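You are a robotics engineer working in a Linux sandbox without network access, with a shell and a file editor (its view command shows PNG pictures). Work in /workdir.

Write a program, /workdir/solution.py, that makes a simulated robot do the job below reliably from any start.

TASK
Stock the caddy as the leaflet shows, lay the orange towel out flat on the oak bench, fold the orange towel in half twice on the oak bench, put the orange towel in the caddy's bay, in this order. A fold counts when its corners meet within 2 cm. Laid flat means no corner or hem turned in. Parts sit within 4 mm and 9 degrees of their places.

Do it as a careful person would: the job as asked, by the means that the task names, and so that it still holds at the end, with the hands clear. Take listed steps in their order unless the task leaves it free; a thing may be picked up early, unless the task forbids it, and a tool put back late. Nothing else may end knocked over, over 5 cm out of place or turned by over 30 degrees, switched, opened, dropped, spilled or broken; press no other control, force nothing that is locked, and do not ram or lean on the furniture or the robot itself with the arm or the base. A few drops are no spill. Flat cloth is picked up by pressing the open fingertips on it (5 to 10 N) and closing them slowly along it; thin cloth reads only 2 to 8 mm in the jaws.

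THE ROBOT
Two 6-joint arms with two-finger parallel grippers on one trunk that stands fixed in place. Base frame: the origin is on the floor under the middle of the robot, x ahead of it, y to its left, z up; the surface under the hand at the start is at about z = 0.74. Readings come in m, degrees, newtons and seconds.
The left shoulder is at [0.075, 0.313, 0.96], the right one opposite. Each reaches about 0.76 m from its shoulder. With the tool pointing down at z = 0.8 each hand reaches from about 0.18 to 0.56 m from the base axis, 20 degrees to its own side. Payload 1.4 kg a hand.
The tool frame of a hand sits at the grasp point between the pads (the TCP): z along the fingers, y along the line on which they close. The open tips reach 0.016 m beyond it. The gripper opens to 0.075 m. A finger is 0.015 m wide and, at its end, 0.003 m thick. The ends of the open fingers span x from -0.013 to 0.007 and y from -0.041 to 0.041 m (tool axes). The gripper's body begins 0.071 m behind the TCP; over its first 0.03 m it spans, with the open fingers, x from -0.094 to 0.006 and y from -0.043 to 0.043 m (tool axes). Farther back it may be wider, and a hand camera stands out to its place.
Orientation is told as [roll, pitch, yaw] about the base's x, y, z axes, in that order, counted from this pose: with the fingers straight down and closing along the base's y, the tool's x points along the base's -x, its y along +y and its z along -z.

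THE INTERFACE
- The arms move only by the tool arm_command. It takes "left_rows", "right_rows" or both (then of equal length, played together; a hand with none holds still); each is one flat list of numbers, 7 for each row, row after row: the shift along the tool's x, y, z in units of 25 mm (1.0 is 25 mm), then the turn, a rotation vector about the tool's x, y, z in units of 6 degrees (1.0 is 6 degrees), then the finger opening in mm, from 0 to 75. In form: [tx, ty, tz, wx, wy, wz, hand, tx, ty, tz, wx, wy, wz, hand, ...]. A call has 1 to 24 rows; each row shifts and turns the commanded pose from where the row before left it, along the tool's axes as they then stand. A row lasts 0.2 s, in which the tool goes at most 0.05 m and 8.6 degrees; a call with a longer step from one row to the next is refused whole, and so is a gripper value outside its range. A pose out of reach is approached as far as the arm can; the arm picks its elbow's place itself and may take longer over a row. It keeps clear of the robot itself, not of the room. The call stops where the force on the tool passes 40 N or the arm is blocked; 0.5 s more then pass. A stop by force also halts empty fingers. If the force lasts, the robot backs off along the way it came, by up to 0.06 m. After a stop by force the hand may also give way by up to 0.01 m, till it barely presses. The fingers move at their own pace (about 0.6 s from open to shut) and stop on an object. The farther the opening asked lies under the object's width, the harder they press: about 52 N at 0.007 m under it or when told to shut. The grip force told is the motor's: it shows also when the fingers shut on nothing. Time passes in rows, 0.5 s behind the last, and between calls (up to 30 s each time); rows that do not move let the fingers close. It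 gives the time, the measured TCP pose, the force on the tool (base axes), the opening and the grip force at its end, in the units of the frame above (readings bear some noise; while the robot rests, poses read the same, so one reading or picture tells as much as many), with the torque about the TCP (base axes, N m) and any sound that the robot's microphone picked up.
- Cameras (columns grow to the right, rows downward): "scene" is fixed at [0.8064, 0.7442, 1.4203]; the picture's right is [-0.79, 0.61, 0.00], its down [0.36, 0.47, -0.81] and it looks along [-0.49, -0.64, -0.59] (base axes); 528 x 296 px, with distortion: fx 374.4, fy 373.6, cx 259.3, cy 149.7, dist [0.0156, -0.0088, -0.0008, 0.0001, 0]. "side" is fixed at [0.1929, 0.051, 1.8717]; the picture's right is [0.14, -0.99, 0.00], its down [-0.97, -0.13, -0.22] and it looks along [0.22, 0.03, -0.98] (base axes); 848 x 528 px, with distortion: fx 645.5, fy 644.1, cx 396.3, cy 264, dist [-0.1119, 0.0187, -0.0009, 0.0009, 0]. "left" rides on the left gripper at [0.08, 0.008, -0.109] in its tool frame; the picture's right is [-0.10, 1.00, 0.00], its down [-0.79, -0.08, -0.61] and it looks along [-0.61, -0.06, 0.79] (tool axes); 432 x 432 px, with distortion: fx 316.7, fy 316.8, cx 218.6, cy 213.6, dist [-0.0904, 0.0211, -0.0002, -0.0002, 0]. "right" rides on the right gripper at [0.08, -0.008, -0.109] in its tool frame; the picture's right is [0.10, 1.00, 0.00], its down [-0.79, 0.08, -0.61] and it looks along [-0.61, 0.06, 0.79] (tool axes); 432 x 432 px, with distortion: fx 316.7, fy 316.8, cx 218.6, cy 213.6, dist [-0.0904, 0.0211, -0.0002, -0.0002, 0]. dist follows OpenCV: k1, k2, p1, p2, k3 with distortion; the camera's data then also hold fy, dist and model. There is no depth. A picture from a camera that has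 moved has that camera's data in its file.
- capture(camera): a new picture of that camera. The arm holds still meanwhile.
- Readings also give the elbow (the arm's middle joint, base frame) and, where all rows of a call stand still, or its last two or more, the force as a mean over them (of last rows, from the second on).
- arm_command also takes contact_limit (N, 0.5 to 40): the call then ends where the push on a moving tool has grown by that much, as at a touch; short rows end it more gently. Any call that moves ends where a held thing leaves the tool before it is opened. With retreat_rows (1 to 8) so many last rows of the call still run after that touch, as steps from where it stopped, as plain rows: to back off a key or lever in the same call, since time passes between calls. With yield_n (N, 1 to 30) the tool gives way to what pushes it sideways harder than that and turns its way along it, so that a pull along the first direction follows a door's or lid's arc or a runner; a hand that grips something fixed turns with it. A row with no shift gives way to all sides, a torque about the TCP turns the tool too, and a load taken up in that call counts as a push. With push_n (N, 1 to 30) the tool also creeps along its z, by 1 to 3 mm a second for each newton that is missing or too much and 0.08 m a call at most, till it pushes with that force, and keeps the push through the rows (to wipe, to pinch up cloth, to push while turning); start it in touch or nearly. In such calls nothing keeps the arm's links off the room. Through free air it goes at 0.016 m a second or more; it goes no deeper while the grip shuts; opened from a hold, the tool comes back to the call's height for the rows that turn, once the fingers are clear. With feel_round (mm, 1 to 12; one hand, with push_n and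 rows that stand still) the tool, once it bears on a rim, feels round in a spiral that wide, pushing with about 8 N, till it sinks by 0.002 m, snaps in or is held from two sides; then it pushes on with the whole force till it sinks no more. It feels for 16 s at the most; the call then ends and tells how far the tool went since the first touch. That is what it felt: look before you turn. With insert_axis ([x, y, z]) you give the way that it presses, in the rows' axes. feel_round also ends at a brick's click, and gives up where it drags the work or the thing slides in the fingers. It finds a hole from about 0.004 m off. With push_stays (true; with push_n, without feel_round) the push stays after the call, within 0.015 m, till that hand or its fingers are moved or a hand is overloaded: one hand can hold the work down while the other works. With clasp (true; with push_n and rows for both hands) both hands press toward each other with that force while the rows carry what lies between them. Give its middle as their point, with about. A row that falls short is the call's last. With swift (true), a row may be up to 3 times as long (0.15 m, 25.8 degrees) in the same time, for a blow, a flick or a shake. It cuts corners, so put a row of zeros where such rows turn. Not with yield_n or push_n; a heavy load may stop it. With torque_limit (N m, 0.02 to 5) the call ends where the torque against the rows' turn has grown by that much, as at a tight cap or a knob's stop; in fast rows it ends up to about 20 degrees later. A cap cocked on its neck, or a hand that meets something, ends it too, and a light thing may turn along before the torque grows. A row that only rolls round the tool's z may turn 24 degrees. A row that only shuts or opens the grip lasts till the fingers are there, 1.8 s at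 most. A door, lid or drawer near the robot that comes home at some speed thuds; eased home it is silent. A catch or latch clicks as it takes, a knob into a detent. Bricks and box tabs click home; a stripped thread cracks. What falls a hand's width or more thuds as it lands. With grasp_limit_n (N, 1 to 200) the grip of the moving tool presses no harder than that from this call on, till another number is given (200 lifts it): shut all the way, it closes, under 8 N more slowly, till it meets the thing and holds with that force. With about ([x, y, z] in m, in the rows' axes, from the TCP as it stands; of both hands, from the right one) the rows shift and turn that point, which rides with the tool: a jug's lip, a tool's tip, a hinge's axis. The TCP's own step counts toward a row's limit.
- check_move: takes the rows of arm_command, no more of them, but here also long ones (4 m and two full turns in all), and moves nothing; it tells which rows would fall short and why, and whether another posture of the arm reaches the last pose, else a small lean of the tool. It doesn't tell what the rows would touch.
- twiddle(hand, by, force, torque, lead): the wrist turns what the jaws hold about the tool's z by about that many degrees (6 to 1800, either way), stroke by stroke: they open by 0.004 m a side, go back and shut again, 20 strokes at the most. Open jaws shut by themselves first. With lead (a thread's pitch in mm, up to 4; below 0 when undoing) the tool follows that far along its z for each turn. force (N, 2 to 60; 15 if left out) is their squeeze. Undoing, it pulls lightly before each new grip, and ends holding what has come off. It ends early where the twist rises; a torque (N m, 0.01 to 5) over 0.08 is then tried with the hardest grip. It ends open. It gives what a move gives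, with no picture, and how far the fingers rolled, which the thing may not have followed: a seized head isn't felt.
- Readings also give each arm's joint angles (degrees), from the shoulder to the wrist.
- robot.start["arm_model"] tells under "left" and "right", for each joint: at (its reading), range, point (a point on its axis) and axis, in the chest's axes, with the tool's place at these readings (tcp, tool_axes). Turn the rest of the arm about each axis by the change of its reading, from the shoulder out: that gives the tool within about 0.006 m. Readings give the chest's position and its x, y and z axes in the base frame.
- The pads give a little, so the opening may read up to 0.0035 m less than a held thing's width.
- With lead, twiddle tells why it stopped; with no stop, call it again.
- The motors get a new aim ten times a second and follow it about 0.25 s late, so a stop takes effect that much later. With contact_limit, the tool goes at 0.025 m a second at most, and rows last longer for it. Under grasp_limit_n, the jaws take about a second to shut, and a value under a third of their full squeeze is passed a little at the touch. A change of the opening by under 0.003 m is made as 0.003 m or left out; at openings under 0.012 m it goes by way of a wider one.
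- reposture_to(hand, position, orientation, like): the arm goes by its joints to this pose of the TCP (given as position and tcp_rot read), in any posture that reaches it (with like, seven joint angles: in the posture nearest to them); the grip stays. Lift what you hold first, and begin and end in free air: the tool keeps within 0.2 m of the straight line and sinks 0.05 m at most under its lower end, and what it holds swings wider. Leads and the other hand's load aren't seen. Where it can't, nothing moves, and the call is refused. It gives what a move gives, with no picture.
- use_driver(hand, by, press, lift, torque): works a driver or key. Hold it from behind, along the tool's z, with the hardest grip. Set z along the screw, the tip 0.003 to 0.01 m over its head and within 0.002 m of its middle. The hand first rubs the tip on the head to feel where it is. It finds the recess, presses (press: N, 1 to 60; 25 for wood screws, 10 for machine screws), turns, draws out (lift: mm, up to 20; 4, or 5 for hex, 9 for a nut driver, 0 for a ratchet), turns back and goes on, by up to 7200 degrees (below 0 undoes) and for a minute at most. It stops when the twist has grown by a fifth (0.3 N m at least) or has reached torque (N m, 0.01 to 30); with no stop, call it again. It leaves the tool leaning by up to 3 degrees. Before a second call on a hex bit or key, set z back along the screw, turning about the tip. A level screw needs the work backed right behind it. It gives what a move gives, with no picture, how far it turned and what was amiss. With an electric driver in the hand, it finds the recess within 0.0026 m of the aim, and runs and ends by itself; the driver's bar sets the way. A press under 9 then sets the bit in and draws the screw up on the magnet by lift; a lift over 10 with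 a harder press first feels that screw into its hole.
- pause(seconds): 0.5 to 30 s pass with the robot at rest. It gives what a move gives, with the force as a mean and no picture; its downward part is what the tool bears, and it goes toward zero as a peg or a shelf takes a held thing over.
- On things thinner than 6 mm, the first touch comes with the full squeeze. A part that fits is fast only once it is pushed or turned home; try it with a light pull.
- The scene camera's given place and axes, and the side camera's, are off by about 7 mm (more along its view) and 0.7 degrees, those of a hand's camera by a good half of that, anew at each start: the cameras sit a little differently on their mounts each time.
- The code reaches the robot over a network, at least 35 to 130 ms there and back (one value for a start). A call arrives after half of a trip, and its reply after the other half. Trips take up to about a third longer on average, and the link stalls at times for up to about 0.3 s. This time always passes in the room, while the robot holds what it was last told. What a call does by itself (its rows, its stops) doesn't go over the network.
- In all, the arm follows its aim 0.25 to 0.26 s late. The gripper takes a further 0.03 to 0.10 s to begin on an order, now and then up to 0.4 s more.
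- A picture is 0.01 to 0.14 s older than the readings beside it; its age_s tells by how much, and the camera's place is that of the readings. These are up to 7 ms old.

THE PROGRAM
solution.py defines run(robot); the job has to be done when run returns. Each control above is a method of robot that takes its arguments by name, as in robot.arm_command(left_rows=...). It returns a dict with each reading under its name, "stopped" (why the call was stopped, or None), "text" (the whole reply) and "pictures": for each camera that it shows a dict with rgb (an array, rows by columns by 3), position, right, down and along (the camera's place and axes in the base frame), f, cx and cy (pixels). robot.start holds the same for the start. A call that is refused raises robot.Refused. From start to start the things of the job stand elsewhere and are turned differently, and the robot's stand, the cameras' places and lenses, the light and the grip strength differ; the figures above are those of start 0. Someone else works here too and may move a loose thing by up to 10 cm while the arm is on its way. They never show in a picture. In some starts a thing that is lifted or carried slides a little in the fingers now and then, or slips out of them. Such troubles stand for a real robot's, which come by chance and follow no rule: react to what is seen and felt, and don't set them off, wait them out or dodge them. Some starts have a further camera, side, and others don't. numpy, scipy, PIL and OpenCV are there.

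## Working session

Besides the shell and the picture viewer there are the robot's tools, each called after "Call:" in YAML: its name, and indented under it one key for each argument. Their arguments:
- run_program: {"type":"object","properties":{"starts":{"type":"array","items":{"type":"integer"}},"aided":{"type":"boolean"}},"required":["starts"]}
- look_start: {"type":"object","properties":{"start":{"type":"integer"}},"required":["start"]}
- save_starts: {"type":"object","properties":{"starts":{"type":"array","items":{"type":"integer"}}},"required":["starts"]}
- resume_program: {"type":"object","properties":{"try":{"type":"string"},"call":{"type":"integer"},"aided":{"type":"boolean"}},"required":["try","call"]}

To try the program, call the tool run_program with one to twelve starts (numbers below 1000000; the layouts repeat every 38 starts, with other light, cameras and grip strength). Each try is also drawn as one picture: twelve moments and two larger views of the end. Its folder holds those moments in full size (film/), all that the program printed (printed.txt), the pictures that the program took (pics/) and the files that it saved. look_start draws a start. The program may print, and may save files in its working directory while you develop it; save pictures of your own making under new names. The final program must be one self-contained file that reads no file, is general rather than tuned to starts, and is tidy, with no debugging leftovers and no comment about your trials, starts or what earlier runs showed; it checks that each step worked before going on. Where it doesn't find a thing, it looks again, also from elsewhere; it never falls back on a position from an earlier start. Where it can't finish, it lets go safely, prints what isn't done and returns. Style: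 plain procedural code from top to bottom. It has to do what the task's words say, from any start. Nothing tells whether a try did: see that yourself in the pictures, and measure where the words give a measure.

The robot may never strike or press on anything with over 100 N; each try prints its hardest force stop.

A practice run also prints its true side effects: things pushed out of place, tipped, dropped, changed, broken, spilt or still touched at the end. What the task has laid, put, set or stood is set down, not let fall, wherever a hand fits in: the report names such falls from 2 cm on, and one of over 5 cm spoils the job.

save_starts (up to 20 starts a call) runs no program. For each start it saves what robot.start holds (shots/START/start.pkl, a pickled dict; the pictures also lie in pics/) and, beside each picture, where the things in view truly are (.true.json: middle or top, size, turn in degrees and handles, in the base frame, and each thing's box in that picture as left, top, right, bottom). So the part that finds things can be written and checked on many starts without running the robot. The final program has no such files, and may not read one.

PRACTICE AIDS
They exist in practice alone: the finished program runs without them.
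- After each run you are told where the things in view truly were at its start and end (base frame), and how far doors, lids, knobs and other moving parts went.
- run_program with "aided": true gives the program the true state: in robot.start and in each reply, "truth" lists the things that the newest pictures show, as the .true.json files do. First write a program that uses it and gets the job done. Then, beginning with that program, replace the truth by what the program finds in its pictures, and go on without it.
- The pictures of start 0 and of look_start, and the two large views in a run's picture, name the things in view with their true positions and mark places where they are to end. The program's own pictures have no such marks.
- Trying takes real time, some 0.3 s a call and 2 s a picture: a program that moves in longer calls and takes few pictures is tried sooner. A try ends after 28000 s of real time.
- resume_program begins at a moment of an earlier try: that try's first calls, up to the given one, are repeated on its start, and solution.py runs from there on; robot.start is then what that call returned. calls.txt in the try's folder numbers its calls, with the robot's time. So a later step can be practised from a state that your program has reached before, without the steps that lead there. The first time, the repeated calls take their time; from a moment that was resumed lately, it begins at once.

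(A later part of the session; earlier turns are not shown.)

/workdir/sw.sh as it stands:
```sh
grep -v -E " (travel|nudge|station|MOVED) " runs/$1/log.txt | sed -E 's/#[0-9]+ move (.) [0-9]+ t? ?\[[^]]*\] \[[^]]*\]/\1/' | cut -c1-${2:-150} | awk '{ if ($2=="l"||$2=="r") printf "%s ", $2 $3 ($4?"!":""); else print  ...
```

```bash
cd /workdir; cat src/survey.py; cat src/bench.py; cat src/see.py; cat src/cam.py
```

```text
# ---------------------------------------------------------------- finding things

STEPS = [("yellow", "white", "red", "blue"), ("pink", "purple", "green")]
SUPPLIES = STEPS[0] + STEPS[1]
# Places (x, y to the hand's own side, z, yaw to that side, tilt) from which the two hands look over the bench.
OUTLOOKS = [(0.27, 0.34, 0.98, 5, 0), (0.43, 0.33, 0.98, 0, 10), (0.42, 0.16, 0.97, -15, 10), (0.27, 0.17, 0.99, -25, -5)]
MORE_OUTLOOKS = [(0.25, 0.42, 0.98, 30, 0), (0.4, 0.44, 0.98, 15, 15), (0.33, 0.25, 0.98, -60, -10), (0.33, 0.3, 0.98, 60, -10)]


def hole_of(name, caddy=None):
    caddy = caddy or state["things"]["caddy"]
    return caddy["at"] + caddy["axes"] @ [RINGS[name][0], RINGS[name][1], 0]


def level_at(point):
    """The height of what a thing stands on there."""
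    for name, half, level in (("tray", TRAY_HALF, TRAY_FLOOR), ("caddy", CADDY_HALF, CADDY_FLOOR)):
        thing = state["things"].get(name)
        if thing and (np.abs((point - thing["at"]) @ thing["axes"])[:2] < half).all():
            return level
    return BENCH_Z if "tray" in state["things"] else TRAY_FLOOR


def is_ring(view, thing):
    """Whether what looks like this supply is only its ring on the caddy."""
    if "caddy" not in state["things"]:
        return False
    spots = on_level(view, project(view, thing["at"] + UP * np.array([[0.02], [0.04], [0.06]])), CADDY_TOP)
    return np.linalg.norm(spots - hole_of(thing["name"]), axis=1).min() < 0.035


def spot(view, name, slack=0.3, anywhere=True):
    """The caddy or a standing supply as this view shows it: where it was known to be, else anywhere."""
    others = [thing for thing in state["things"].values() if thing["name"] in PROFILES]
    known, seen = state["things"].get(name), None
    if known and name == "caddy":
        seen = fit_thing(view, known, freedom(0.01, 0.003 * slack, slack, 3), others, (9, 6, 3, 2.5, 2))
        seen = seen if seen and seen["match"] > 0.55 and len(seen["edges"][0]) >= 40 else None
    elif known:
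        seen = fit_thing(view, known, freedom(0.01, 0.002 * slack, slack, 0), others)
        seen = seen if seen and seen["match"] > 0.5 and seen["whole"] > 0.2 and fill_of(view, seen) > 0.25 else None
    if seen or not anywhere:
        return seen
    if name == "caddy":
        return find_caddy(view, others, slack)
    seen = find_standing(view, name, level_at(known["at"]) if known else TRAY_FLOOR, others, slack)
    if seen and abs(level_at(seen["at"]) - seen["at"][2]) > 0.0015 and slack < 1:
        seen = find_standing(view, name, level_at(seen["at"]), others, slack)
    return seen if seen and not is_ring(view, seen) and abs(seen["at"][1]) < 0.6 else None


def upright(seen):
    """The thing as it must truly stand: level, on what is under it."""
    name = seen["name"]
    return {"name": name, "at": np.array([*seen["at"][:2], CADDY_TOP if name == "caddy" else level_at(seen["at"])]),
            "axes": rot(UP * math.radians(bearing(seen["axes"][:, 0]))) if name == "caddy" else np.eye(3)}


def record(view, seen, within=0.005):
    """Keeps a sighting for the calibration. A thing seen away from its known place has been moved."""
    known = state["things"].get(seen["name"])
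    if known is None or np.linalg.norm((known["at"] - seen["at"])[:2]) > within or abs(wrap(bearing(known["axes"][:, 0]) - bearing(seen["axes"][:, 0]))) > 300 * within:
        known = state["things"][seen["name"]] = upright(seen)
    state["sightings"].append({"view": {key: view[key] for key in ("hand", "joints", "K")} if "light" not in view else view["light"], "thing": known, "edges": seen["edges"]})
    view["light"] = state["sightings"][-1]["view"]
    place_stocked()


def place_stocked():
    for name in state["stocked"]:
        state["things"][name] = {"name": name, "at": hole_of(name) - (CADDY_TOP - CADDY_FLOOR) * UP, "axes": np.eye(3), "sunk to": CADDY_TOP}


def update(view):
    """Notes where things stand that this view shows away from their known places."""
    for name in ("caddy",) + SUPPLIES:
        known = state["things"].get(name)
        if name in state["stocked"] or any(held and held["name"] == name for held in state["held"].values()):
            continue
        seen = spot(view, name)
        if not seen or seen["match"] < 0.62 or seen["whole"] < 0.3:
            continue
        if known is None or np.linalg.norm((seen["at"] - known["at"])[:2]) > max(0.012, 0.12 * np.linalg.norm(seen["at"] - view["t"]) ** 2):
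            log('UPDATE', name, truth_of(seen), known and np.round(known['at'], 3))  #dev
            record(view, seen)


def look_over(outlooks):
    """Both hands look from these places, together."""
    pictures = []
    for x, y, z, yaw, tilt in outlooks:
        goals = {hand: read_joints(hand, np.array([x, side * y, z]), tool_axes(side * yaw, tilt)) for hand, side in (("left", 1), ("right", -1))}
        count = max(len(by_joints(hand, joints_now(hand), goal, 0.04)) for hand, goal in goals.items())
        command({hand: list(np.linspace(joints_now(hand), goal, count + 1)[1:]) for hand, goal in goals.items()})
        pictures += [look(hand) for hand in goals]
    return pictures


def first_sightings(views):
    """Finds each thing where most of the views agree that it is, before the arms are calibrated."""
    state["sightings"] = []
    for name in ("caddy",) + SUPPLIES:
        state["things"].pop(name, None)
        found = [(view, seen) for view in views for seen in [spot(view, name, state["slack"])] if seen]
        groups = [[(view, seen) for view, seen in found if np.linalg.norm((seen["at"] - middle["at"])[:2]) < 0.015 * state["slack"]] for _, middle in found]
        for view, seen in max(groups, key=lambda group: sum(seen["whole"] for _, seen in group), default=[]):
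            record(view, seen, 1.0)
    calibrate()
    for view in views:
        place_view(view)


def survey():
    """Looks the bench over, finds everything and calibrates the arms. False if it finds no caddy or no supply."""
    views = look_over(OUTLOOKS)
    for hand in OTHER:
        state["gains"][hand] = oak_gains([view["rgb"] for view in views if view["hand"] == hand])
    for view in views:
        balance(view, state["gains"][view["hand"]])
    for outlook in [None] + MORE_OUTLOOKS:
        views += look_over([outlook]) if outlook else []
        for hand in OTHER:
            tips = find_fingertips([view for view in views if view["hand"] == hand])
            if tips is not None:
                state["tips"][hand] = tips
        calibrate()
        for view in views:
            place_view(view)
        first_sightings(views)
        if len(state["tips"]) == 2 and "caddy" in state["things"] and sum(name in state["things"] for name in SUPPLIES) >= 5:
            break
    if "caddy" not in state["things"] or not any(name in state["things"] for name in SUPPLIES):
        return False
    note_fixtures(views)
    state["slack"], state["berth"] = 1.5, 0.045
    park("right")
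    middle = np.median([state["things"][name]["at"] for name in SUPPLIES if name in state["things"]], axis=0) + 0.04 * UP
    views += [look_at("left", middle, *way) for way in ((-70, 0, 0.33), (0, 0, 0.3), (70, 0, 0.33), (0, 30, 0.36))]
    park("left")
    rings = np.mean([hole_of(name) for name in SUPPLIES], axis=0)
    views += [look_at("right", rings, *way) for way in ((-65, 0, 0.25), (0, 35, 0.27), (65, 0, 0.25), (0, 0, 0.24))]
    park("right")
    views = [view for view in views if view]
    for hand in OTHER:
        tips = find_fingertips([view for view in views if view["hand"] == hand])
        state["tips"][hand] = state["tips"][hand] if tips is None else tips
    first_sightings(views)
    note_fixtures(views)
    state["sightings"] = []
    for name in SUPPLIES:
        if name in state["things"]:
            state["things"][name] = upright(state["things"][name])
    for view in views:
        for name in ("caddy",) + SUPPLIES:
            seen = spot(view, name, 0.5, False)
            if seen:
                record(view, seen, 0.015)
    calibrate()
    for view in views:
        place_view(view)
    note_fixtures(views)
    state["berth"] = 0.025
    return True


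def note_fixtures(views):
    """Finds the leaflet, the tray, the bench's front edge and the heap of the towel."""
    supplies = [state["things"][name]["at"] for name in SUPPLIES if name in state["things"]]
    for name, thing in (("leaflet", find_leaflet(views)), ("tray", find_tray(views, np.median(supplies, axis=0)))):
        if thing:
            state["things"][name] = dict(thing, name=name)
    state["front"] = find_front_edge(views)
    state["left end"] = find_left_end(views, state["front"])
    note_heap(views)


def towel_mask(views):
    orange = ndimage.binary_opening(share_of(views, "orange", MAP_POINTS + 0.003 * UP)[0] > 0.4, iterations=2)
    labels, count = ndimage.label(ndimage.binary_closing(orange, iterations=2))
    return ndimage.binary_fill_holes(labels == 1 + np.argmax(np.bincount(labels.ravel())[1:])) if count else None


def note_heap(views):
    mask = towel_mask(views)
    if mask is not None:
        (x, y), size, turn = cv2.minAreaRect((MAP_POINTS[mask][:, :2] * 1000).astype(np.float32))
        state["things"]["towel"] = {"name": "towel", "at": np.array([x / 1000, y / 1000, BENCH_Z]), "axes": rot(UP * math.radians(turn)),
                                    "half": np.array(size) / 2000, "top": BENCH_Z + 0.055}


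def begin(robot):
    state.clear()
    state.update(robot=robot, reply=robot.start, things={}, sightings=[], tips={}, mount={}, slack=4.0, berth=0.06,
                 unknowns={hand: np.zeros(UNKNOWNS) for hand in OTHER}, gains={hand: np.ones(3) for hand in OTHER},
                 way={hand: np.zeros(6) for hand in OTHER}, loose={hand: np.zeros(6) for hand in OTHER}, touches={hand: [] for hand in OTHER},
                 stocked=[], grip={hand: 75.0 for hand in OTHER}, held={hand: None for hand in OTHER})
    state["aim"] = {hand: read_pose(hand) for hand in OTHER}
    for hand, (p, R) in state["aim"].items():
        camera = view_of(robot.start["pictures"][hand])
        state["mount"][hand] = (camera["t"] - p) @ R, R.T @ camera["R"]


# ---------------------------------------------------------------- the bench, the tray and the leaflet

CELL = 0.004
MAP_X, MAP_Y = np.arange(0.12, 0.92, CELL), np.arange(-0.68, 0.68, CELL)
MAP_POINTS = np.stack(np.broadcast_arrays(MAP_X[:, None], MAP_Y[None, :], BENCH_Z), -1)
TRAY_HALF, TRAY_TOP = np.array([0.135, 0.08]), 0.753
LEAFLET_HALF, LEAFLET_TOP, LEAFLET_SLOPE = 0.21, 0.265, math.radians(63)


def share_of(views, colour, points):
    """For each point the share of views that show this colour there, and the number of views that show the point."""
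    hits, seen = 0.0, 0.0
    for view in views:
        pixels = project(view, points)
        clear = sample(view["clear"], pixels) > 0.99
        hits, seen = hits + clear * sample(colour_mask(view, colour), pixels), seen + clear
    return hits / np.maximum(seen, 1), seen


def map_value(grid, points):
    return sample(grid.astype(np.float32), (np.asarray(points)[..., 1::-1] - [MAP_Y[0], MAP_X[0]]) / CELL)


def best_place(views, marks, xs, ys, yaws):
    """The level place and yaw at which marks, rows of (colour, own points, weight), best show their colours."""
    steps = np.array([xs[1] - xs[0], ys[1] - ys[0], yaws[1] - yaws[0]])
    for _ in range(3):
        places = np.stack(np.meshgrid(xs, ys, yaws, indexing="ij"), -1).reshape(-1, 3)
        turn = np.exp(1j * np.radians(places[:, 2:]))
        score = 0.0
        for colour, own, weight in marks:
            flat = (places[:, :1] + 1j * places[:, 1:2]) + turn * (own[:, 0] + 1j * own[:, 1])
            share, seen = share_of(views, colour, np.stack(np.broadcast_arrays(flat.real, flat.imag, BENCH_Z + own[:, 2]), -1))
            score = score + weight * np.where(seen > 0, share, 0.3).mean(1)
        best = places[np.argmax(score)]
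        steps = steps / 2.5
        xs, ys, yaws = (best[k] + steps[k] * np.arange(-3, 4) for k in range(3))
    return {"at": np.array([best[0], best[1], BENCH_Z]), "axes": rot(UP * math.radians(best[2])), "score": float(score.max())}


def rim_points(half, z):
    along = np.linspace(-0.9, 0.9, 7)
    return np.array([[s * half[0], a * half[1], z] for s in (-1, 1) for a in along[1::2]] + [[a * half[0], s * half[1], z] for s in (-1, 1) for a in along])


def find_tray(views, near):
    marks = [("beige", rim_points(TRAY_HALF - 0.014, 0.004), 0.6), ("beige", rim_points(TRAY_HALF - 0.03, 0.004), 0.4),
             ("beige", rim_points(TRAY_HALF + 0.008, 0.008), -0.6), ("oak", rim_points(TRAY_HALF - 0.003, 0.011), -0.5)]
    span = np.arange(-0.12, 0.121, 0.02)
    tray = best_place(views, marks, near[0] + span, near[1] + span, np.arange(-90, 90, 10.0))
    return tray if tray["score"] > 0.25 else None


def find_leaflet(views):
    """The leaning leaflet, by the middle of its foot edge; its own x points behind it."""
    def face(up, across):
        return np.array([[u * math.cos(LEAFLET_SLOPE), a, u * math.sin(LEAFLET_SLOPE)] for u in up for a in across])

    width = np.linspace(-0.2, 0.2, 11)
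    before = np.array([[x, a, 0] for x in (-0.006, -0.025) for a in width])
    marks = [("paper", face((0.006, 0.025), width), 1.0), ("paper", before, -1.0),
             ("paper", face((0.01, 0.04, 0.08), (-0.203, 0.203)), 0.4), ("paper", face((0.005, 0.02), (-0.22, 0.22)), -0.4), ("oak", before, 0.5)]
    leaflet = best_place(views, marks, np.arange(0.44, 0.84, 0.02), np.arange(-0.4, 0.41, 0.04), np.arange(-30, 31, 6.0))
    return leaflet if leaflet["score"] > 0.7 else None


def find_front_edge(views):
    """The x at which the bench begins."""
    oak, seen = share_of(views, "oak", MAP_POINTS[:, np.abs(MAP_Y) < 0.35])
    rows = np.where(seen > 0, (oak > 0.3) - 0.45, 0.0).mean(1)
    rows[(seen > 0).mean(1) < 0.15] = -0.01
    gains = [rows[k:k + 6].sum() - rows[max(0, k - 6):k].sum() for k in range(len(MAP_X) // 3)]
    return float(MAP_X[np.argmax(gains)])


def find_left_end(views, front):
    """The y up to which the bench is seen to go on."""
    oak, seen = share_of(views, "oak", MAP_POINTS[(MAP_X > front + 0.02) & (MAP_X < front + 0.5)])
    return float(MAP_Y[((oak > 0.5).sum(0) > 0.4 * (seen > 0).sum(0) + 10) | (MAP_Y < 0)].max())


# ---------------------------------------------------------------- colours
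# Pictures are balanced so that oak has one standard tint. Ranges: hue (OpenCV), saturation, value.

OAK_TINT = np.array([1.0, 0.79, 0.56])
COLOURS = {"blue": (100, 121, 90, 255, 35, 255), "red": (178.5, 7, 135, 255, 35, 255),
           "yellow": (17, 33, 170, 255, 60, 255), "green": (40, 85, 90, 255, 30, 255),
           "purple": (123, 152, 75, 255, 30, 255), "pink": (156, 178.5, 85, 255, 55, 255),
           "teal": (50, 104, 14, 88, 55, 255), "white": (0, 180, 0, 54, 125, 255),
           "black": (0, 180, 0, 255, 0, 66), "oak": (12, 19, 95, 150, 90, 255),
           "beige": (13, 23, 58, 93, 70, 255), "paper": (0, 180, 0, 57, 100, 255)}


def oak_gains(pictures):
    """Channel gains that give the oak in these pictures the standard tint."""
    pixels = np.concatenate([p[:int(0.4 * len(p)):3, ::3].reshape(-1, 3) for p in pictures])
    hue, saturation, value = cv2.cvtColor(pixels[None], cv2.COLOR_RGB2HSV)[0].T
    oak = pixels[(hue >= 11) & (hue <= 22) & (saturation > 80) & (saturation < 165) & (value > 100) & (value < 250)].astype(float)
    if len(oak) < 200:
        return np.ones(3)
    return OAK_TINT / np.median(oak / oak[:, :1], axis=0)


def balance(view, gains):
    view["colour"] = cv2.GaussianBlur(view["rgb"].astype(np.float32), (0, 0), 0.6) * gains.astype(np.float32)
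    view["hsv"] = cv2.cvtColor(view["colour"] / 255.0, cv2.COLOR_RGB2HSV) * np.float32([0.5, 255, 255])
    view["masks"] = {}


def towel_colour(view):
    """Where the picture shows the towel's orange, also with its sheen or overexposed."""
    red, green, blue = np.moveaxis(view["colour"] + 1, -1, 0)
    warm, deep = np.log(red / green), np.log(green / blue)
    least = np.where((view["rgb"][..., 0] > 232) & (deep > 0.47), 0.24, np.clip(0.17 + 0.45 * deep, 0.31, 0.47))
    return ((warm > least) & (warm < 0.5 + 0.6 * deep) & (warm < 1.05) & (deep > 0.16) & (red > 40)).astype(np.float32)


def colour_mask(view, colour):
    if colour == "orange" and colour not in view["masks"]:
        view["masks"][colour] = towel_colour(view)
    if colour not in view["masks"]:
        h0, h1, s0, s1, v0, v1 = COLOURS[colour]
        hue, saturation, value = np.moveaxis(view["hsv"], -1, 0)
        tinted = (hue >= h0) & (hue <= h1) if h0 < h1 else (hue >= h0) | (hue <= h1)
        mask = tinted & (saturation >= s0) & (saturation <= s1) & (value >= v0) & (np.minimum(value, 255) <= v1)
        view["masks"][colour] = mask.astype(np.float32)
    return view["masks"][colour]


# ---------------------------------------------------------------- shapes of the things
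# Each supply is a turned shape: rows of height, radius (mm) and the colour of the band that ends there.

PROFILES = {


# ---------------------------------------------------------------- cameras
# A view is a dict: rgb, K, dist, and the camera's place t and axes R (columns right, down, along).

def view_of(picture):
    R = np.column_stack([picture["right"], picture["down"], picture["along"]])
    K = np.array([[picture["f"], 0, picture["cx"]], [0, picture.get("fy", picture["f"]), picture["cy"]], [0, 0, 1.0]])
    return {"rgb": np.ascontiguousarray(picture["rgb"]), "K": K, "dist": np.array(picture.get("dist", np.zeros(5)), float),
            "t": np.array(picture["position"], float), "R": rot(rotvec(R))}


def project(view, points):
    """Pixels of points; points behind the camera or far outside its field give -10000."""
    c = (np.asarray(points, float) - view["t"]) @ view["R"]
    depth = np.maximum(c[..., 2], 1e-6)
    x, y = c[..., 0] / depth, c[..., 1] / depth
    r2 = np.minimum(x * x + y * y, 100.0)
    k1, k2, p1, p2, k3 = view["dist"]
    gain = 1 + r2 * (k1 + r2 * (k2 + r2 * k3))
    K = view["K"]
    u = K[0, 0] * (x * gain + 2 * p1 * x * y + p2 * (r2 + 2 * x * x)) + K[0, 2]
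    v = K[1, 1] * (y * gain + p1 * (r2 + 2 * y * y) + 2 * p2 * x * y) + K[1, 2]
    return np.where(((c[..., 2] > 0.01) & (r2 < 2.0))[..., None], np.stack([u, v], -1), -10000.0)


def rays(view, pixels):
    flat = cv2.undistortPoints(np.asarray(pixels, np.float64).reshape(-1, 1, 2), view["K"], view["dist"]).reshape(-1, 2)
    d = np.column_stack([flat, np.ones(len(flat))]) @ view["R"].T
    return d / np.linalg.norm(d, axis=1, keepdims=True)


def on_level(view, pixels, z):
    """Where the pixels' rays meet the level z."""
    d = rays(view, pixels)
    return view["t"] + d * ((z - view["t"][2]) / np.minimum(d[:, 2], -1e-3))[:, None]


def sample(image, pixels):
    pixels = np.asarray(pixels, np.float32)
    flat = pixels.reshape(-1, pixels.shape[-2], 2) if pixels.ndim > 2 else pixels.reshape(-1, 1, 2)
    values = cv2.remap(image, flat[..., 0], flat[..., 1], cv2.INTER_LINEAR, borderMode=cv2.BORDER_CONSTANT, borderValue=0)
    return values.reshape(pixels.shape[:-1] + image.shape[2:])
```

```bash
cd /workdir; cat t38.py; for s in 48 43 50; do echo == $s; grep -E "TOWEL (seen|1pinched|2pinched|3pinched|end)|MARK|pressed|closed|down " runs/033_start$s/log.txt | sed -E 's/array//g; s/ +/ /g; s/, /,/g; s/\[ /[/g' | awk '/MARK laid/{f=1} f' | cut -c1-150 | head -34; done
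```

```text
exec(open('t19.py').read().split("if __name__")[0])
import glob
def setup(s):
    scene(s)
    for r in glob.glob(f'runs/01[3-9]_start{s}'):
        try: state['things']['leaflet']=L(r[5:])['state']['things']['leaflet']
        except Exception: pass
    if 'leaflet' not in state['things']: state['things']['leaflet']=dict(pickle.load(open('leaf.pkl','rb'))[s],name='leaflet')
    if 0: state['things']['leaflet']=dict(name='leaflet',at=np.array([state['front']+.41,0,BENCH_Z]),axes=np.eye(3))
    state['left end']=tt.truth(s)['oak bench']['top'][1]+.58
    for n in SUPPLIES: state['stocked'].append(n)
    place_stocked()
if __name__=='__main__':
  for s in map(int,sys.argv[1:]):
    setup(s); t0=time.time(); del state['things']['towel']
    for shift in np.arange(0,0.13,0.02):
        m,c=best_of(spots_near(np.array([0.4,0,0.74])),lambda c:[room_at(c,heading(0),(.16,.16),0.005)])
        if m>4: break
        state['things']['tray']['at']=state['things']['tray']['at']+[0,0.02,0]
    holds={'left':np.array([*(c+[0,.14,0]),-90,10]),'right':np.array([*(c-[0,.14,0]),90,10])}
    o='%d f%.2f shift %.2f c%s'%(s,state['front'],shift,c[:2].round(2))
    m,(mid,yaw)=plan_strip(holds); t1=time.time()
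    hand=max(OTHER,key=lambda h:ease(h,long_holds(mid,yaw)[0],0.06))
    m2,(mid2,way,yaw2)=plan_square(hand,long_holds(mid,yaw)[0]); t2=time.time()
    m3,h3=plan_bay()
    print(o,'| strip %.1f %s %d %s | sq %.1f %s way %d yaw %d | bay %.1f %s | %.0f %.0fs'%(m,mid[:2].round(2),yaw,hand[0],m2,mid2[:2].round(2),bearing(way),yaw2,m3,h3[[0,1,3]].round(2),t1-t0,t2-t1),flush=True)
== 48
999 #119 MARK laid 999.9
1022 #119 pressed left [2.7 -0.5 -1.9 -0.2 0.4 0.1] [-3.0,1.2,8.7] 
1043 #119 pressed right [1.5 -0.7 -1.7 -0.3 -0.1 0.1] [-0.6,-1.1,6.4] 
1046 #121 closed left [-5.7 -12.6 -1.2 -0.3 1.6 -0.3] [2.8,0.0,8.6] 0.0027 
1046 #121 closed right [-6.4 10.7 -1.5 -0.7 0.4 0.3] [3.6,0.2,8.1] 0.0031 
1048 #121 TOWEL 1pinched [[307,-141,743],[617,-133,743],[620,128,756],[321,155,746]] 0.94 0.77 
1061 #123 down left [0.3368 0.1118 0.7555 -137.2675 11.5218 24.7812] [0.336 0.1119 0.756 -137.4172 12. 24.7487]
1064 #124 down right [0.3319 -0.0552 0.755 132.625 17.8415 -24.459 ] [0.3333 -0.054 0.756 132.5828 18. -24.7487]
1064 #125 TOWEL down [[305,-142,743],[390,-85,756],[333,131,769],[308,152,747]] 0.5 0.769 
1094 #129 TOWEL seen [[304,-143,743],[302,-129,753],[319,149,749],[307,152,747]] 0.5 0.761 
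1095 #129 MARK fold1 1095.9
1112 #133 TOWEL seen [[304,-143,743],[302,-129,753],[319,149,749],[307,152,747]] 0.5 0.761 
1127 #133 pressed left [-2.2 0.7 1.8 -0.6 -0.9 0.5] [1.0,-0.3,9.1] 
1140 #133 pressed right [-1.6 -0.9 2.2 0.2 -1. -0.1] [-0.4,-1.2,7.6] 
1148 #135 closed left [-0.6 3.5 1.5 -1.1 -0.6 1.5] [0.0,-0.4,11.5] 0.0039 
1148 #135 closed right [-2.2 6.5 1.4 0.1 -0.9 2.1] [0.0,0.2,10.8] 0.0035 
1194 #139 TOWEL seen [[617,-147,743],[306,-140,746],[317,153,743],[630,169,743]] 0.98 0.751 
1196 #139 MARK laid 1196.0
1211 #139 pressed left [0.9 1.6 -0.4 0.7 -0.1 0.7] [3.2,-2.0,8.0] 
1230 #139 pressed right [1.3 -0.3 -2.1 0.2 0.2 0.1] [-0.3,-0.6,7.8] 
1233 #141 closed left [-4.3 -7.8 -0.2 1. 1. 1.1] [4.3,0.0,8.5] 0.0035 
1233 #141 closed right [-7.3 11.4 -1.8 0.2 0.9 0.5] [2.3,1.6,8.7] 0.0027 
1235 #141 TOWEL 1pinched [[617,-108,775],[316,-142,746],[320,157,743],[615,150,748]] 0.95 0.775 
1248 #143 down left [0.3479 0.1166 0.7571 -133.6967 17.8832 25.4366] [0.3473 0.1184 0.756 -133.9028 18. 24.7487]
1249 #144 down right [0.3302 -0.0762 0.7547 136.225 17.5121 -24.7093] [0.3301 -0.0745 0.756 136.0972 18. -24.7487]
1249 #145 TOWEL down [[330,-108,785],[314,-145,746],[308,156,743],[367,121,754]] 0.51 0.785 
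1280 #149 TOWEL seen [[314,-135,750],[314,-146,744],[308,156,743],[308,165,753]] 0.51 0.756 
1281 #149 MARK fold1 1281.7
1301 #149 pressed left [-0.7 -1.9 -2.1 0.5 -0.5 -0.5] [0.2,1.1,14.1] 
1305 #150 closed left [0.4 -4.5 -3.9 0.2 0.5 -5.1] [0.9,-5.1,12.3] 0.0 
1327 #154 TOWEL seen [[319,-144,750],[318,-151,743],[308,155,743],[309,164,753]] 0.52 0.756 
1351 #154 pressed left [-0.7 -3.7 -9.7 -0.1 -0.7 -1.2] [-1.8,1.9,13.5] 
1355 #155 closed left [-1. 4.8 -10. -0.7 0.2 -3.4] [0.0,-3.2,14.3] 0.009 
1357 #155 TOWEL 2pinched [[330,-144,768],[332,-155,753],[309,148,743],[310,157,753]] 0.48 0.786 
== 43
1114 #129 MARK laid 1114.7
1136 #129 pressed left [3.3 0.6 2.6 -0.3 -0.2 0.7] [-3.4,0.0,5.9] 
1153 #129 pressed right [5.2 0.2 -0.1 -1.1 -0.9 -0.1] [-4.2,-1.6,8.9] 
1156 #131 closed left [0.4 -0.6 2.4 -0.2 0.9 3.4] [2.5,0.8,8.5] 0.0 
1156 #131 closed right [7.6 0.3 -0.4 -3. -0.5 -1.8] [3.5,-0.9,8.6] 0.0 
1184 #135 TOWEL seen [[285,274,743],[283,-40,747],[597,-36,743],[594,264,745]] 0.99 0.749 
1185 #135 MARK fold1 1185.8
1201 #139 TOWEL seen [[285,274,743],[283,-40,747],[597,-36,743],[594,264,745]] 0.99 0.749 
1202 #139 MARK laid 1202.6
1222 #139 pressed left [3.4 0.2 2.8 -0.1 0.2 1.1] [-1.5,0.0,6.5] 
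1240 #139 pressed right [1.4 -1. -2.5 0.1 0.3 0.6] [3.4,2.6,10.2] 
1243 #141 closed left [-0.6 -3.2 2.7 -0.2 0.9 3.3] [3.3,1.4,8.3] 0.0032 
1243 #141 closed right [-3.2 7.4 -1.6 -0.4 0.9 0.1] [2.4,0.7,9.9] 0.0024 
1245 #141 TOWEL 1pinched [[298,275,743],[290,-36,746],[592,-9,774],[581,242,746]] 0.95 0.774 
1259 #143 down left [0.3187 0.2379 0.7559 -120.3864 6.2747 19.1882] [0.3173 0.2387 0.756 -121.1443 6. 18.1865]
1262 #144 down right [0.3138 0.0435 0.7555 133.3344 18.7352 -24.4744] [0.3146 0.0434 0.756 133.8557 18. -24.7487]
1262 #145 TOWEL down [[290,275,743],[290,-36,746],[330,3,798],[335,240,752]] 0.53 0.798 
1292 #149 TOWEL seen [[289,275,743],[290,-37,747],[295,-22,752],[288,260,760]] 0.53 0.765 
1293 #149 MARK fold1 1293.7
1309 #149 pressed left [1.6 -2.6 -4.4 -0.4 0.4 -0.8] [0.1,2.0,15.1] 
1312 #150 closed left [3.9 4.8 -4.3 -0.2 1.3 -3.1] [1.0,-2.4,15.2] 0.0088 
1314 #150 TOWEL 2pinched [[289,265,743],[307,-51,743],[306,-36,779],[288,250,760]] 0.49 0.782 
1326 #151 down left [0.3688 0.2286 0.7669 1.5954 12.043 -35.3904] [0.3682 0.2286 0.7672 1.7749 12. -35. ]
1326 #152 TOWEL down [[289,268,743],[304,202,803],[300,253,787],[288,254,758]] 0.26 0.803 
1347 #156 TOWEL seen [[289,267,743],[283,251,761],[294,266,755],[286,254,748]] 0.27 0.782 
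1348 #156 MARK fold2 1348.6
1369 #157 pressed right [-1.6 -7.5 -12.1 0.7 -0.5 -0.9] [0.1,3.2,14.7] 
1373 #158 closed right [-3.9 6.2 -10.7 0.6 -2.1 -2.5] [-0.5,-4.7,13.8] 0.0171 
1375 #158 TOWEL 3pinched [[290,256,743],[283,240,761],[295,254,755],[286,243,748]] 0.23 0.799 
1393 #161 TOWEL 3down [[376,-305,749],[402,-321,767],[404,-307,761],[401,-307,755]] 0.24 0.803 
1400 #163 TOWEL end [[352,-369,772],[371,-297,827],[374,-315,804],[382,-327,790]] 0.11 0.943 
== 50
1376 #142 MARK laid 1376.9
1398 #142 pressed left [4.7 -2.5 2.7 -1. -0.8 -1.1] [0.4,0.2,8.6] 
1413 #142 pressed right [-0.3 0.3 -3.1 -0.4 -0. -0.1] [3.8,1.3,10.2] 
1416 #144 closed left [-1.6 -2.5 1.8 -0.8 -1.5 -3.6] [3.8,-0.7,9.0] 0.0046 
1416 #144 closed right [-9.1 8.5 -2.6 -0.9 0.2 -0.1] [3.2,0.0,10.3] 0.0032 
1418 #144 TOWEL 1pinched [[276,-162,743],[576,-134,751],[561,148,748],[286,153,743]] 0.98 0.77 
1430 #146 down left [0.3086 0.1336 0.7576 78.974 -12.5481 -21.347 ] [0.3077 0.1339 0.756 79.0085 -12. -21. ]
1433 #147 down right [0.2957 -0.1174 0.7553 135.8812 18.7207 -24.9435] [0.2973 -0.1176 0.756 136.0085 18. -24.7487]
1433 #148 TOWEL down [[276,-162,743],[314,-111,763],[317,154,752],[281,151,743]] 0.5 0.772 
1462 #152 TOWEL seen [[276,-162,743],[273,-155,759],[282,150,761],[281,151,743]] 0.51 0.761 
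1463 #152 MARK fold1 1463.9
1481 #152 pressed left [-0.6 -1.3 -7.7 -0.4 -0.4 0.2] [-1.4,3.3,12.8] 
1485 #153 closed left [-0.1 14.5 -6.6 -0.7 0.8 -0.2] [0.4,-3.8,14.0] 0.0077 
1487 #153 TOWEL 2pinched [[291,-157,747],[286,-156,759],[280,150,758],[281,151,743]] 0.47 0.785 
1498 #154 down left [0.3561 0.1087 0.7662 -0.9909 18.2955 -36.821 ] [0.3558 0.1097 0.7672 -1.21 18. -35. ]
1498 #155 TOWEL down [[296,76,789],[306,79,800],[282,155,758],[283,156,743]] 0.27 0.811 
1519 #159 TOWEL seen [[281,144,760],[283,164,755],[280,155,749],[283,156,743]] 0.27 0.777 
1520 #159 MARK fold2 1520.9
1541 #160 pressed right [-5.9 -9.3 -13.6 -0.3 -1.6 -2.1] [-1.4,0.6,13.1] 
1545 #161 closed right [-6.3 10.4 -11.1 -1. -2.7 -3.2] [-0.5,-5.0,14.3] 0.0164 
1547 #161 TOWEL 3pinched [[272,126,762],[273,146,756],[271,139,749],[275,140,743]] 0.22 0.799 
1564 #164 TOWEL 3down [[327,-265,765],[343,-230,760],[336,-242,753],[349,-255,749]] 0.24 0.804 
1571 #166 TOWEL end [[277,-294,845],[292,-329,806],[302,-341,796],[298,-369,777]] 0.13 0.951 
```

```bash
cd /workdir; cat src/stock.py
```

```text
# ---------------------------------------------------------------- stocking the caddy

# Heights above its foot at which each supply may be gripped, the best first.
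GRIP_HEIGHTS = {"yellow": (0.058, 0.066, 0.073), "white": (0.066, 0.076, 0.084), "red": (0.056, 0.064), "blue": (0.072, 0.082),
                "pink": (0.048, 0.056), "purple": (0.044, 0.054), "green": (0.044, 0.052, 0.058)}
GRIP_WIDTHS = {"yellow": 0.024, "white": 0.032, "red": 0.05, "blue": 0.036, "pink": 0.021, "purple": 0.027, "green": 0.052}
SOFT_GRIP = 25
TILTS = (-20, -10, 0, 10, 20, 30, 40, 50, 56, 61)


def standing(name, foot):
    return {"name": name, "at": np.array(foot, float), "axes": np.eye(3)}


def in_tool(thing, pose):
    return dict(thing, at=(thing["at"] - pose[0]) @ pose[1], axes=pose[1].T @ thing["axes"])


def in_room(held, pose):
    return dict(held, at=pose[0] + pose[1] @ held["at"], axes=pose[1] @ held["axes"])


def open_for(name, spare):
    return min(0.075, 2 * max(r for _, r in ENVELOPES[name]) + spare)


def best_approach(hand, name, foot, tilt, height, spare, strain=0):
    """The best way for the hand to come to, or leave, the supply standing at foot: merit, pose, and the way back."""
    best, opening = (-1e9, None, None), open_for(name, spare)
    for turn in sorted(range(-105, 106, 15), key=abs):
        yaw = bearing(foot - ARM_BASE[hand]) + turn
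        pose = foot + UP * height, tool_axes(yaw, tilt)
        reach = within_reach(hand, pose) + strain
        if reach < 0 or 12 + 4 - 0.03 * abs(turn) < best[0]:
            continue
        gap = clearance(hand, pose, opening, None, (name,))
        for back in (unit(UP - pose[1][:, 2]), UP, -pose[1][:, 2]):
            if 1000 * min(gap, 0.012) + 4 - 0.03 * abs(turn) <= best[0]:
                break
            way_gap = min(clearance(hand, (pose[0] + d * back, pose[1]), opening, None, (name,)) for d in (0.025, 0.05, 0.08))
            way_reach = min(reach, *(within_reach(hand, (pose[0] + way, pose[1])) + strain for way in (0.08 * back, 0.035 * UP)))
            merit = 1000 * min(gap, way_gap, 0.012) + 0.5 * min(way_reach, 8) - 0.03 * abs(turn)
            if way_reach >= 0 and merit > best[0]:
                best = merit, pose, back
    return best


def plan_grip(hand, name, source, target, strain=0):
    """The tilt and height of grip that suit both ends of a carry: merit, and the approaches at both ends."""
    best = -1e9, None, None
    for tilt in TILTS:
        for rank, height in enumerate(GRIP_HEIGHTS[name]):
            body = gripper_balls(round(1000 * GRIP_WIDTHS[name]))[1]
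            own_gap = (gap_to_supply(standing(name, np.zeros(3)), UP * height + body[:, :3] @ tool_axes(0, tilt).T) - body[:, 3]).min()
            eye = UP * height + tool_axes(0, tilt) @ state["mount"][hand][0]
            foot_out_of_sight = tilt - math.degrees(math.atan2(-eye[0] - GRIP_WIDTHS[name] / 2, eye[2] + 0.01)) + 10
            cost = 1.0 * rank + 0.04 * abs(tilt - 15) + 500 * max(0.0, 0.008 - own_gap) + 0.3 * max(0.0, foot_out_of_sight) * (hand == "right")
            if own_gap < 0.002 or 16 - cost < best[0]:
                continue
            there = best_approach(hand, name, target, tilt, height, 0.012, strain)
            here = best_approach(hand, name, source, tilt, height, 0.02, strain) if there[0] - cost > best[0] else there
            if min(here[0], there[0]) - cost > best[0]:
                best = min(here[0], there[0]) - cost, here[1:], there[1:]
                log_plan = (tilt, height, round(here[0], 1), round(there[0], 1), round(own_gap, 4))  #dev
    log('plan', hand, name, round(best[0], 1), log_plan if best[1] else None)  #dev
    return best


def handover_spots(name):
    """Free places on the bench that both hands reach, the best first."""
    points = MAP_POINTS[::5, ::5].reshape(-1, 3)
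    room = np.minimum(gaps(points + 0.005 * UP, ("bench", name)), 2 * (points[:, 0] - state["front"]))
    left, right = (np.linalg.norm((points - ARM_BASE[hand])[:, :2], axis=1) for hand in OTHER)
    merit = np.minimum(room, 0.09) - 0.6 * np.maximum(left - 0.45, 0) - 0.6 * np.maximum(right - 0.42, 0) - np.maximum(0.3 - right, 0) - np.maximum(0.3 - points[:, 0], 0)
    spots = []
    for k in np.argsort(-np.where(room > 0.035, merit, -9))[:200]:
        if room[k] > 0.035 and all(np.linalg.norm(points[k] - other) > 0.07 for other in spots):
            spots.append(points[k])
    return spots[:5]


def see_held(hand, view):
    """Measures how the supply sits in the fingers, where it may have slid down; False if it isn't seen there."""
    held, (p, R) = state["held"][hand], view["tool"]
    expected, best = in_room(held, view["tool"]), None
    log('carried', held["name"], truth_of(expected), 'tool', np.round(np.degrees(rotvec(expected['axes']))[:2]), round(width_now(hand) * 1000, 1))  #dev
    pivot = cross(R[:, 1], expected["at"] - p)
    ways = np.array([[*(0.0007 * R[:, 0]), 0, 0, 0], [*(0.0007 * R[:, 2]), 0, 0, 0], [*(0.0007 * R[:, 1]), 0, 0, 0],
                     [*(0.008 * pivot), *(0.008 * R[:, 1])], [0, 0, 0, *(0.008 * unit(cross(R[:, 1], expected["axes"][:, 2])))]])
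    others = list(state["things"].values())
    for drop in np.arange(0, 0.025, 0.004):
        seen = fit_thing(view, dict(expected, at=expected["at"] - drop * expected["axes"][:, 2]), np.vstack([ways, [*(-0.002 * (drop > 0) * UP), 0, 0, 0]]), others, (5, 3, 2.5))
        merit = seen["match"] - 0.15 * (drop > 0) if seen else 0.0
        if merit > (best[0] if best else 0.3):
            best = merit, seen
    log('held', hand, held["name"], None if best is None else (round(best[1]["match"], 2), np.round((best[1]["at"] - expected["at"]) * 1000, 1)), truth_of(best[1]) if best else '')  #dev
    if best:
        state["held"][hand] = in_tool(dict(held, at=best[1]["at"], axes=best[1]["axes"]), view["tool"])
    return bool(best)


def holding(hand):
    return state["held"][hand] is not None and width_now(hand) > 0.4 * GRIP_WIDTHS[state["held"][hand]["name"]]


def look_closely(hand, name, R):
    """Looks at a supply from the side that the axes R come from. Gives it as seen, or forgets it."""
    known = state["things"][name]
    middle = known["at"] + 0.6 * HEIGHTS[name] * UP
    turn = wrap(bearing(R[:, 1]) - 90 - bearing(middle - ARM_BASE[hand]))
    for way in ((turn, min(20.0, math.degrees(math.asin(-R[2, 0]))), 0.24), (turn / 2, 5, 0.33), (-50 if turn > 0 else 50, 5, 0.3)):
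        view = look_at(hand, middle, *way)
        seen = view and spot(view, name)
        log('pick', name, truth_of(seen) if seen else None)  #dev
        if seen:
            record(view, seen, 0.012)
            update(view)
            return seen
    del state["things"][name]
    return None


def pick(hand, name, approach):
    """Takes the supply up; False if it wasn't where it had been, or wasn't caught."""
    (p, R), back = approach
    was = state["things"][name]["at"]
    state["grip"][hand] = 1000 * open_for(name, 0.02)
    seen = look_closely(hand, name, R)
    if not seen or np.linalg.norm((seen["at"] - was)[:2]) > 0.012:
        return False
    goal = seen["at"] + p - was, R
    if clearance(hand, goal, open_for(name, 0.02), None, (name,)) < 0:
        return False
    travel(hand, (goal[0] + 0.08 * back, R))
    view = look(hand)
    again = spot(view, name)
    if again and np.linalg.norm((again["at"] - seen["at"])[:2]) > 0.012:
        record(view, again)
        return False
    log('again', name, truth_of(again) if again else None)  #dev
    if again and again["whole"] > 0.6 * seen["whole"]:
        seen, goal = again, (again["at"] + p - was, R)
    slide(hand, goal, 0.016)
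    settle(hand, goal[0], 0.0025)
    pose = tool_now(hand)
    set_grip([hand], 0.0, grasp_limit_n=SOFT_GRIP if name == "red" else 200)
    held = in_tool(standing(name, seen["at"]), pose)
    held["at"][1] = 0.0
    if name == "red":
        held["shown to"] = 0.027
    state["held"][hand] = held
    log('gripped', name, width_now(hand))  #dev
    del state["things"][name]
    if holding(hand):
        slide(hand, (tool_now(hand)[0] + 0.03 * UP, R), 0.01)
        if holding(hand):
            see_held(hand, look(hand))
            return True
    state["held"][hand], state["things"][name] = None, standing(name, seen["at"])
    set_grip([hand], open_for(name, 0.02))
    slide(hand, (goal[0] + 0.08 * back, R))
    return False


def carrying_pose(hand, foot, R):
    """The pose near the axes R at which the held supply stands upright with its foot there."""
    held = state["held"][hand]
    axis = R @ held["axes"][:, 2]
    R = rot(unit(cross(axis, UP)) * math.acos(min(1.0, axis[2]))) @ R
    return foot - R @ held["at"], R


def foot_now(hand):
    return in_room(state["held"][hand], tool_now(hand))["at"]


def let_go(hand, back):
    """Opens the fingers round the supply and draws the hand back."""
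    thing = in_room(state["held"][hand], tool_now(hand))
    set_grip([hand], min(0.075, width_now(hand) + 0.006))
    set_grip([hand], open_for(thing["name"], 0.012))
    state["held"][hand] = None
    state["things"][thing["name"]] = upright(thing)
    p, R = tool_now(hand)
    command({hand: straight(hand, (p, R), (p + 0.02 * back, R), 0.007) + straight(hand, (p + 0.02 * back, R), (p + 0.08 * back, R), 0.02)})


def lower(hand, level):
    """Lowers the held supply in small steps till it rests, near that level; False if it meets nothing."""
    owed = 0.0
    while holding(hand) and foot_now(hand)[2] > level - 0.012:
        step = 0.0025 if foot_now(hand)[2] < level + 0.01 else 0.004
        owed = max(0.0, 0.9 * owed + step + nudge(hand, step)[2])
        if owed > (0.0035 if foot_now(hand)[2] < level + 0.009 else 0.009):
            if abs(foot_now(hand)[2] - level) < 0.009:
                state["touches"][hand].append((joints_now(hand), state["held"][hand]["at"], level))
            return holding(hand)
    return False


def set_down(hand, foot, approach):
    """Stands the held supply on the bench."""
    (_, R), back = approach
    name = state["held"][hand]["name"]
    travel(hand, carrying_pose(hand, foot + 0.03 * UP, R))
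    if not holding(hand):
        return False
    see_held(hand, look(hand))
    slide(hand, carrying_pose(hand, foot + 0.011 * UP, R), 0.005)
    lower(hand, foot[2])
    if not holding(hand):
        return False
    log('down', name, np.round((foot_now(hand) - foot) * 1000, 1))  #dev
    let_go(hand, back)
    calibrate(2)
    view = look(hand)
    seen = spot(view, name)
    log('stood', name, truth_of(seen) if seen else None)  #dev
    if seen:
        record(view, seen, 0.0)
    else:
        del state["things"][name]
    return bool(seen)


def steer_in(hand, hole):
    """Steers the held supply's foot down into the hole in small steps; False if it comes to rest on the rim."""
    owed = 0.0
    for count in range(24):
        off = hole - foot_now(hand)
        if off[2] > 0.006 or owed > 0.0045 or not holding(hand):
            break
        aside = np.clip(off * [1, 1, 0], -0.003, 0.003) * (off[2] < 0.001 and owed < 0.003)
        step = 0.0005 if -0.0055 < off[2] < -0.002 and np.linalg.norm(aside) > 0.0009 and count < 12 else 0.0028
        went = nudge(hand, step, aside)
        owed = max(0.0, 0.9 * owed + step + went[2]) * (off[2] > -0.006)
    log('in', np.round((foot_now(hand) - hole) * 1000, 1), count)  #dev
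    return holding(hand) and foot_now(hand)[2] < hole[2] - 0.005


def feel_in(hand, hole):
    """Feels round on the rim with the held supply till it sinks into the hole."""
    play({hand: [STILL + [state["grip"][hand]]]}, push_n=4, feel_round=6, insert_axis=[float(x) for x in -state["aim"][hand][1][2]])
    log('feel', np.round((foot_now(hand) - hole) * 1000, 1), state['reply'][hand + '_contact_force'], state['reply']['stopped'], extra())  #dev
    state["aim"][hand] = read_pose(hand) if state["reply"]["stopped"] else pose_for(hand, bearing_down(hand, state["held"][hand]["at"], 4))
    press(hand, state["held"][hand]["at"], 0.5)
    return holding(hand) and foot_now(hand)[2] < hole[2] - 0.005


def sight_hole(hand, on_rim):
    """Looks at the held supply and its ring; gives where the ring is, or None. A supply that rests on the rim has a known height."""
    view, name = look(hand), state["held"][hand]["name"]
    if not on_rim:
        see_held(hand, view)
    carried = state["things"][name] = in_room(state["held"][hand], view["tool"])
    caddy = spot(view, "caddy")
    del state["things"][name]
    log('hover', name, truth_of(caddy) if caddy else None)  #dev
    if not caddy:
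        return None
    record(view, caddy, 0.008)
    hole = hole_of(name, caddy)
    rise = hole[2] - carried["at"][2]
    if on_rim and abs(rise) < 0.005:
        sight = carried["at"] - view["t"]
        state["held"][hand] = in_tool(dict(carried, at=carried["at"] + sight * rise / min(sight[2], -0.1)), view["tool"])
        log('rim', name, round(rise * 1000, 1), np.round((foot_now(hand) - hole) * 1000, 1), true_miss(name))  #dev
    return hole


def insert(hand, approach):
    """Stands the held supply in its ring."""
    (_, R), back = approach
    name = state["held"][hand]["name"]
    planned = hole_of(name)
    travel(hand, carrying_pose(hand, planned + 0.024 * UP, R))
    hole = sight_hole(hand, False) if holding(hand) else None
    if hole is None and holding(hand):
        view = look_at(hand, planned, 0, 15, 0.33)
        caddy = view and spot(view, "caddy")
        if caddy:
            record(view, caddy, 0.008)
        elif not look_for("caddy"):
            return False
        hole = hole_of(name)
        if np.linalg.norm(hole - planned) < 0.012:
            travel(hand, carrying_pose(hand, hole + 0.024 * UP, R))
    if not holding(hand) or np.linalg.norm(hole - planned) > 0.012:
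        return False
    for _ in range(4):
        slide(hand, carrying_pose(hand, hole + 0.012 * UP, R), 0.004)
        if steer_in(hand, hole) or not holding(hand):
            break
        seen = sight_hole(hand, True)
        hole = hole if seen is None else seen
        if np.linalg.norm((foot_now(hand) - hole)[:2]) < 0.005 and feel_in(hand, hole):
            break
        slide(hand, carrying_pose(hand, hole + 0.022 * UP, R), 0.008)
        seen = sight_hole(hand, False)
        hole = hole if seen is None else seen
    else:
        return False
    lower(hand, CADDY_FLOOR)
    log('floor', name, np.round((foot_now(hand) - hole) * 1000, 1))  #dev
    if not holding(hand):
        return False
    let_go(hand, back)
    state["stocked"].append(name)
    calibrate(2)
    place_stocked()
    return is_stocked(hand, name)


def is_stocked(hand, name):
    """Checks that the supply stands in its ring."""
    for turn in (None, 0, 50):
        view = look(hand) if turn is None else look_at(hand, hole_of(name) + 0.02 * UP, turn, 10, 0.27)
        seen = view and spot(view, name, 0.3, False)
        log('left in', name, true_miss(name), seen and (round(seen['match'], 2), round(seen['whole'], 2), np.round((seen["at"] - hole_of(name)) * 1000, 1)))  #dev
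        if seen and np.linalg.norm((seen["at"] - hole_of(name))[:2]) < 0.006:
            return True
    state["stocked"].remove(name)
    del state["things"][name]
    return False


def look_for(name):
    """Looks for the caddy or a standing supply over the bench."""
    for outlooks in (OUTLOOKS, MORE_OUTLOOKS):
        for hand in OTHER:
            park(OTHER[hand])
            side = np.sign(ARM_BASE[hand][1])
            for x, y, z, yaw, tilt in outlooks:
                travel(hand, (np.array([x, side * y, z]), tool_axes(side * yaw, tilt)))
                view = look(hand)
                seen = spot(view, name, 0.5)
                if seen:
                    log('found', name, truth_of(seen))  #dev
                    record(view, seen)
                    return True
    return False


def approach_holding(hand, foot):
    """The best way to bring the supply to foot, gripped as it is."""
    held = state["held"][hand]
    tilt = math.degrees(math.asin(np.clip(-held["axes"][0, 2], -1, 1)))
    return max((best_approach(hand, held["name"], foot, tilt, -held["at"] @ held["axes"][:, 2], 0.012, strain) for strain in (0, 3)), key=lambda way: way[0])


def put_aside(hand):
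    """Stands the held supply on a free place of the bench."""
    name = state["held"][hand]["name"]
    ways = [(approach_holding(hand, place), place) for place in handover_spots(name)]
    (merit, *approach), place = max(ways, key=lambda way: way[0][0], default=((-1e9,), None))
    return merit > 0 and set_down(hand, place, approach)


def plan_handover(name, at, hole):
    """A place on the bench to which the left hand can bring the supply and from which the right can stock it."""
    best = -3, None, None, None
    for strain in (0, 3, 6):
        for place in handover_spots(name):
            merit, here, there = plan_grip("left", name, at, place, strain)
            if merit > max(0, best[0] + strain / 2):
                merit = min(merit, plan_grip("right", name, place, hole, strain)[0])
            if merit > max(0, best[0] + strain / 2):
                best = merit - strain / 2, place, here, there
            if best[0] > 4:
                return best[1:]
    return best[1:]


def stock(name):
    """Brings one supply into its ring, by way of the bench where the right hand doesn't reach it well."""
    handed_over = False
    for _ in range(8):
        if name not in state["things"] and not look_for(name):
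            return False
        at, hole = state["things"][name]["at"], hole_of(name) - 0.022 * UP
        must, merit = handed_over or at[1] < -0.2, -1e9
        for strain in (0, 4) if must else (0,) * int(np.linalg.norm((at - ARM_BASE["right"])[:2]) < 0.53):
            if merit < 4:
                merit, here, there = plan_grip("right", name, at, hole, strain)
        if merit > (0 if must else 4):
            park("left")
            if pick("right", name, here):
                for _ in range(3):
                    if insert("right", there):
                        return True
                    if not holding("right"):
                        break
                    merit, *there = approach_holding("right", hole_of(name) - 0.022 * UP)
                    if merit < 2:
                        break
        else:
            park("right")
            place, here, there = plan_handover(name, at, hole)
            if place is None:
                return False
            handed_over = pick("left", name, here) and set_down("left", place, there)
        for hand in OTHER:
            if holding(hand):
                log('ASIDE', name, hand)  #dev
                put_aside(hand)
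            if holding(hand):
                return False
            if state["held"][hand]:
                log('LOST', name, hand, state['reply']['text'][:300])  #dev
                state["held"][hand] = None
                set_grip([hand], 0.075)
    return False
```

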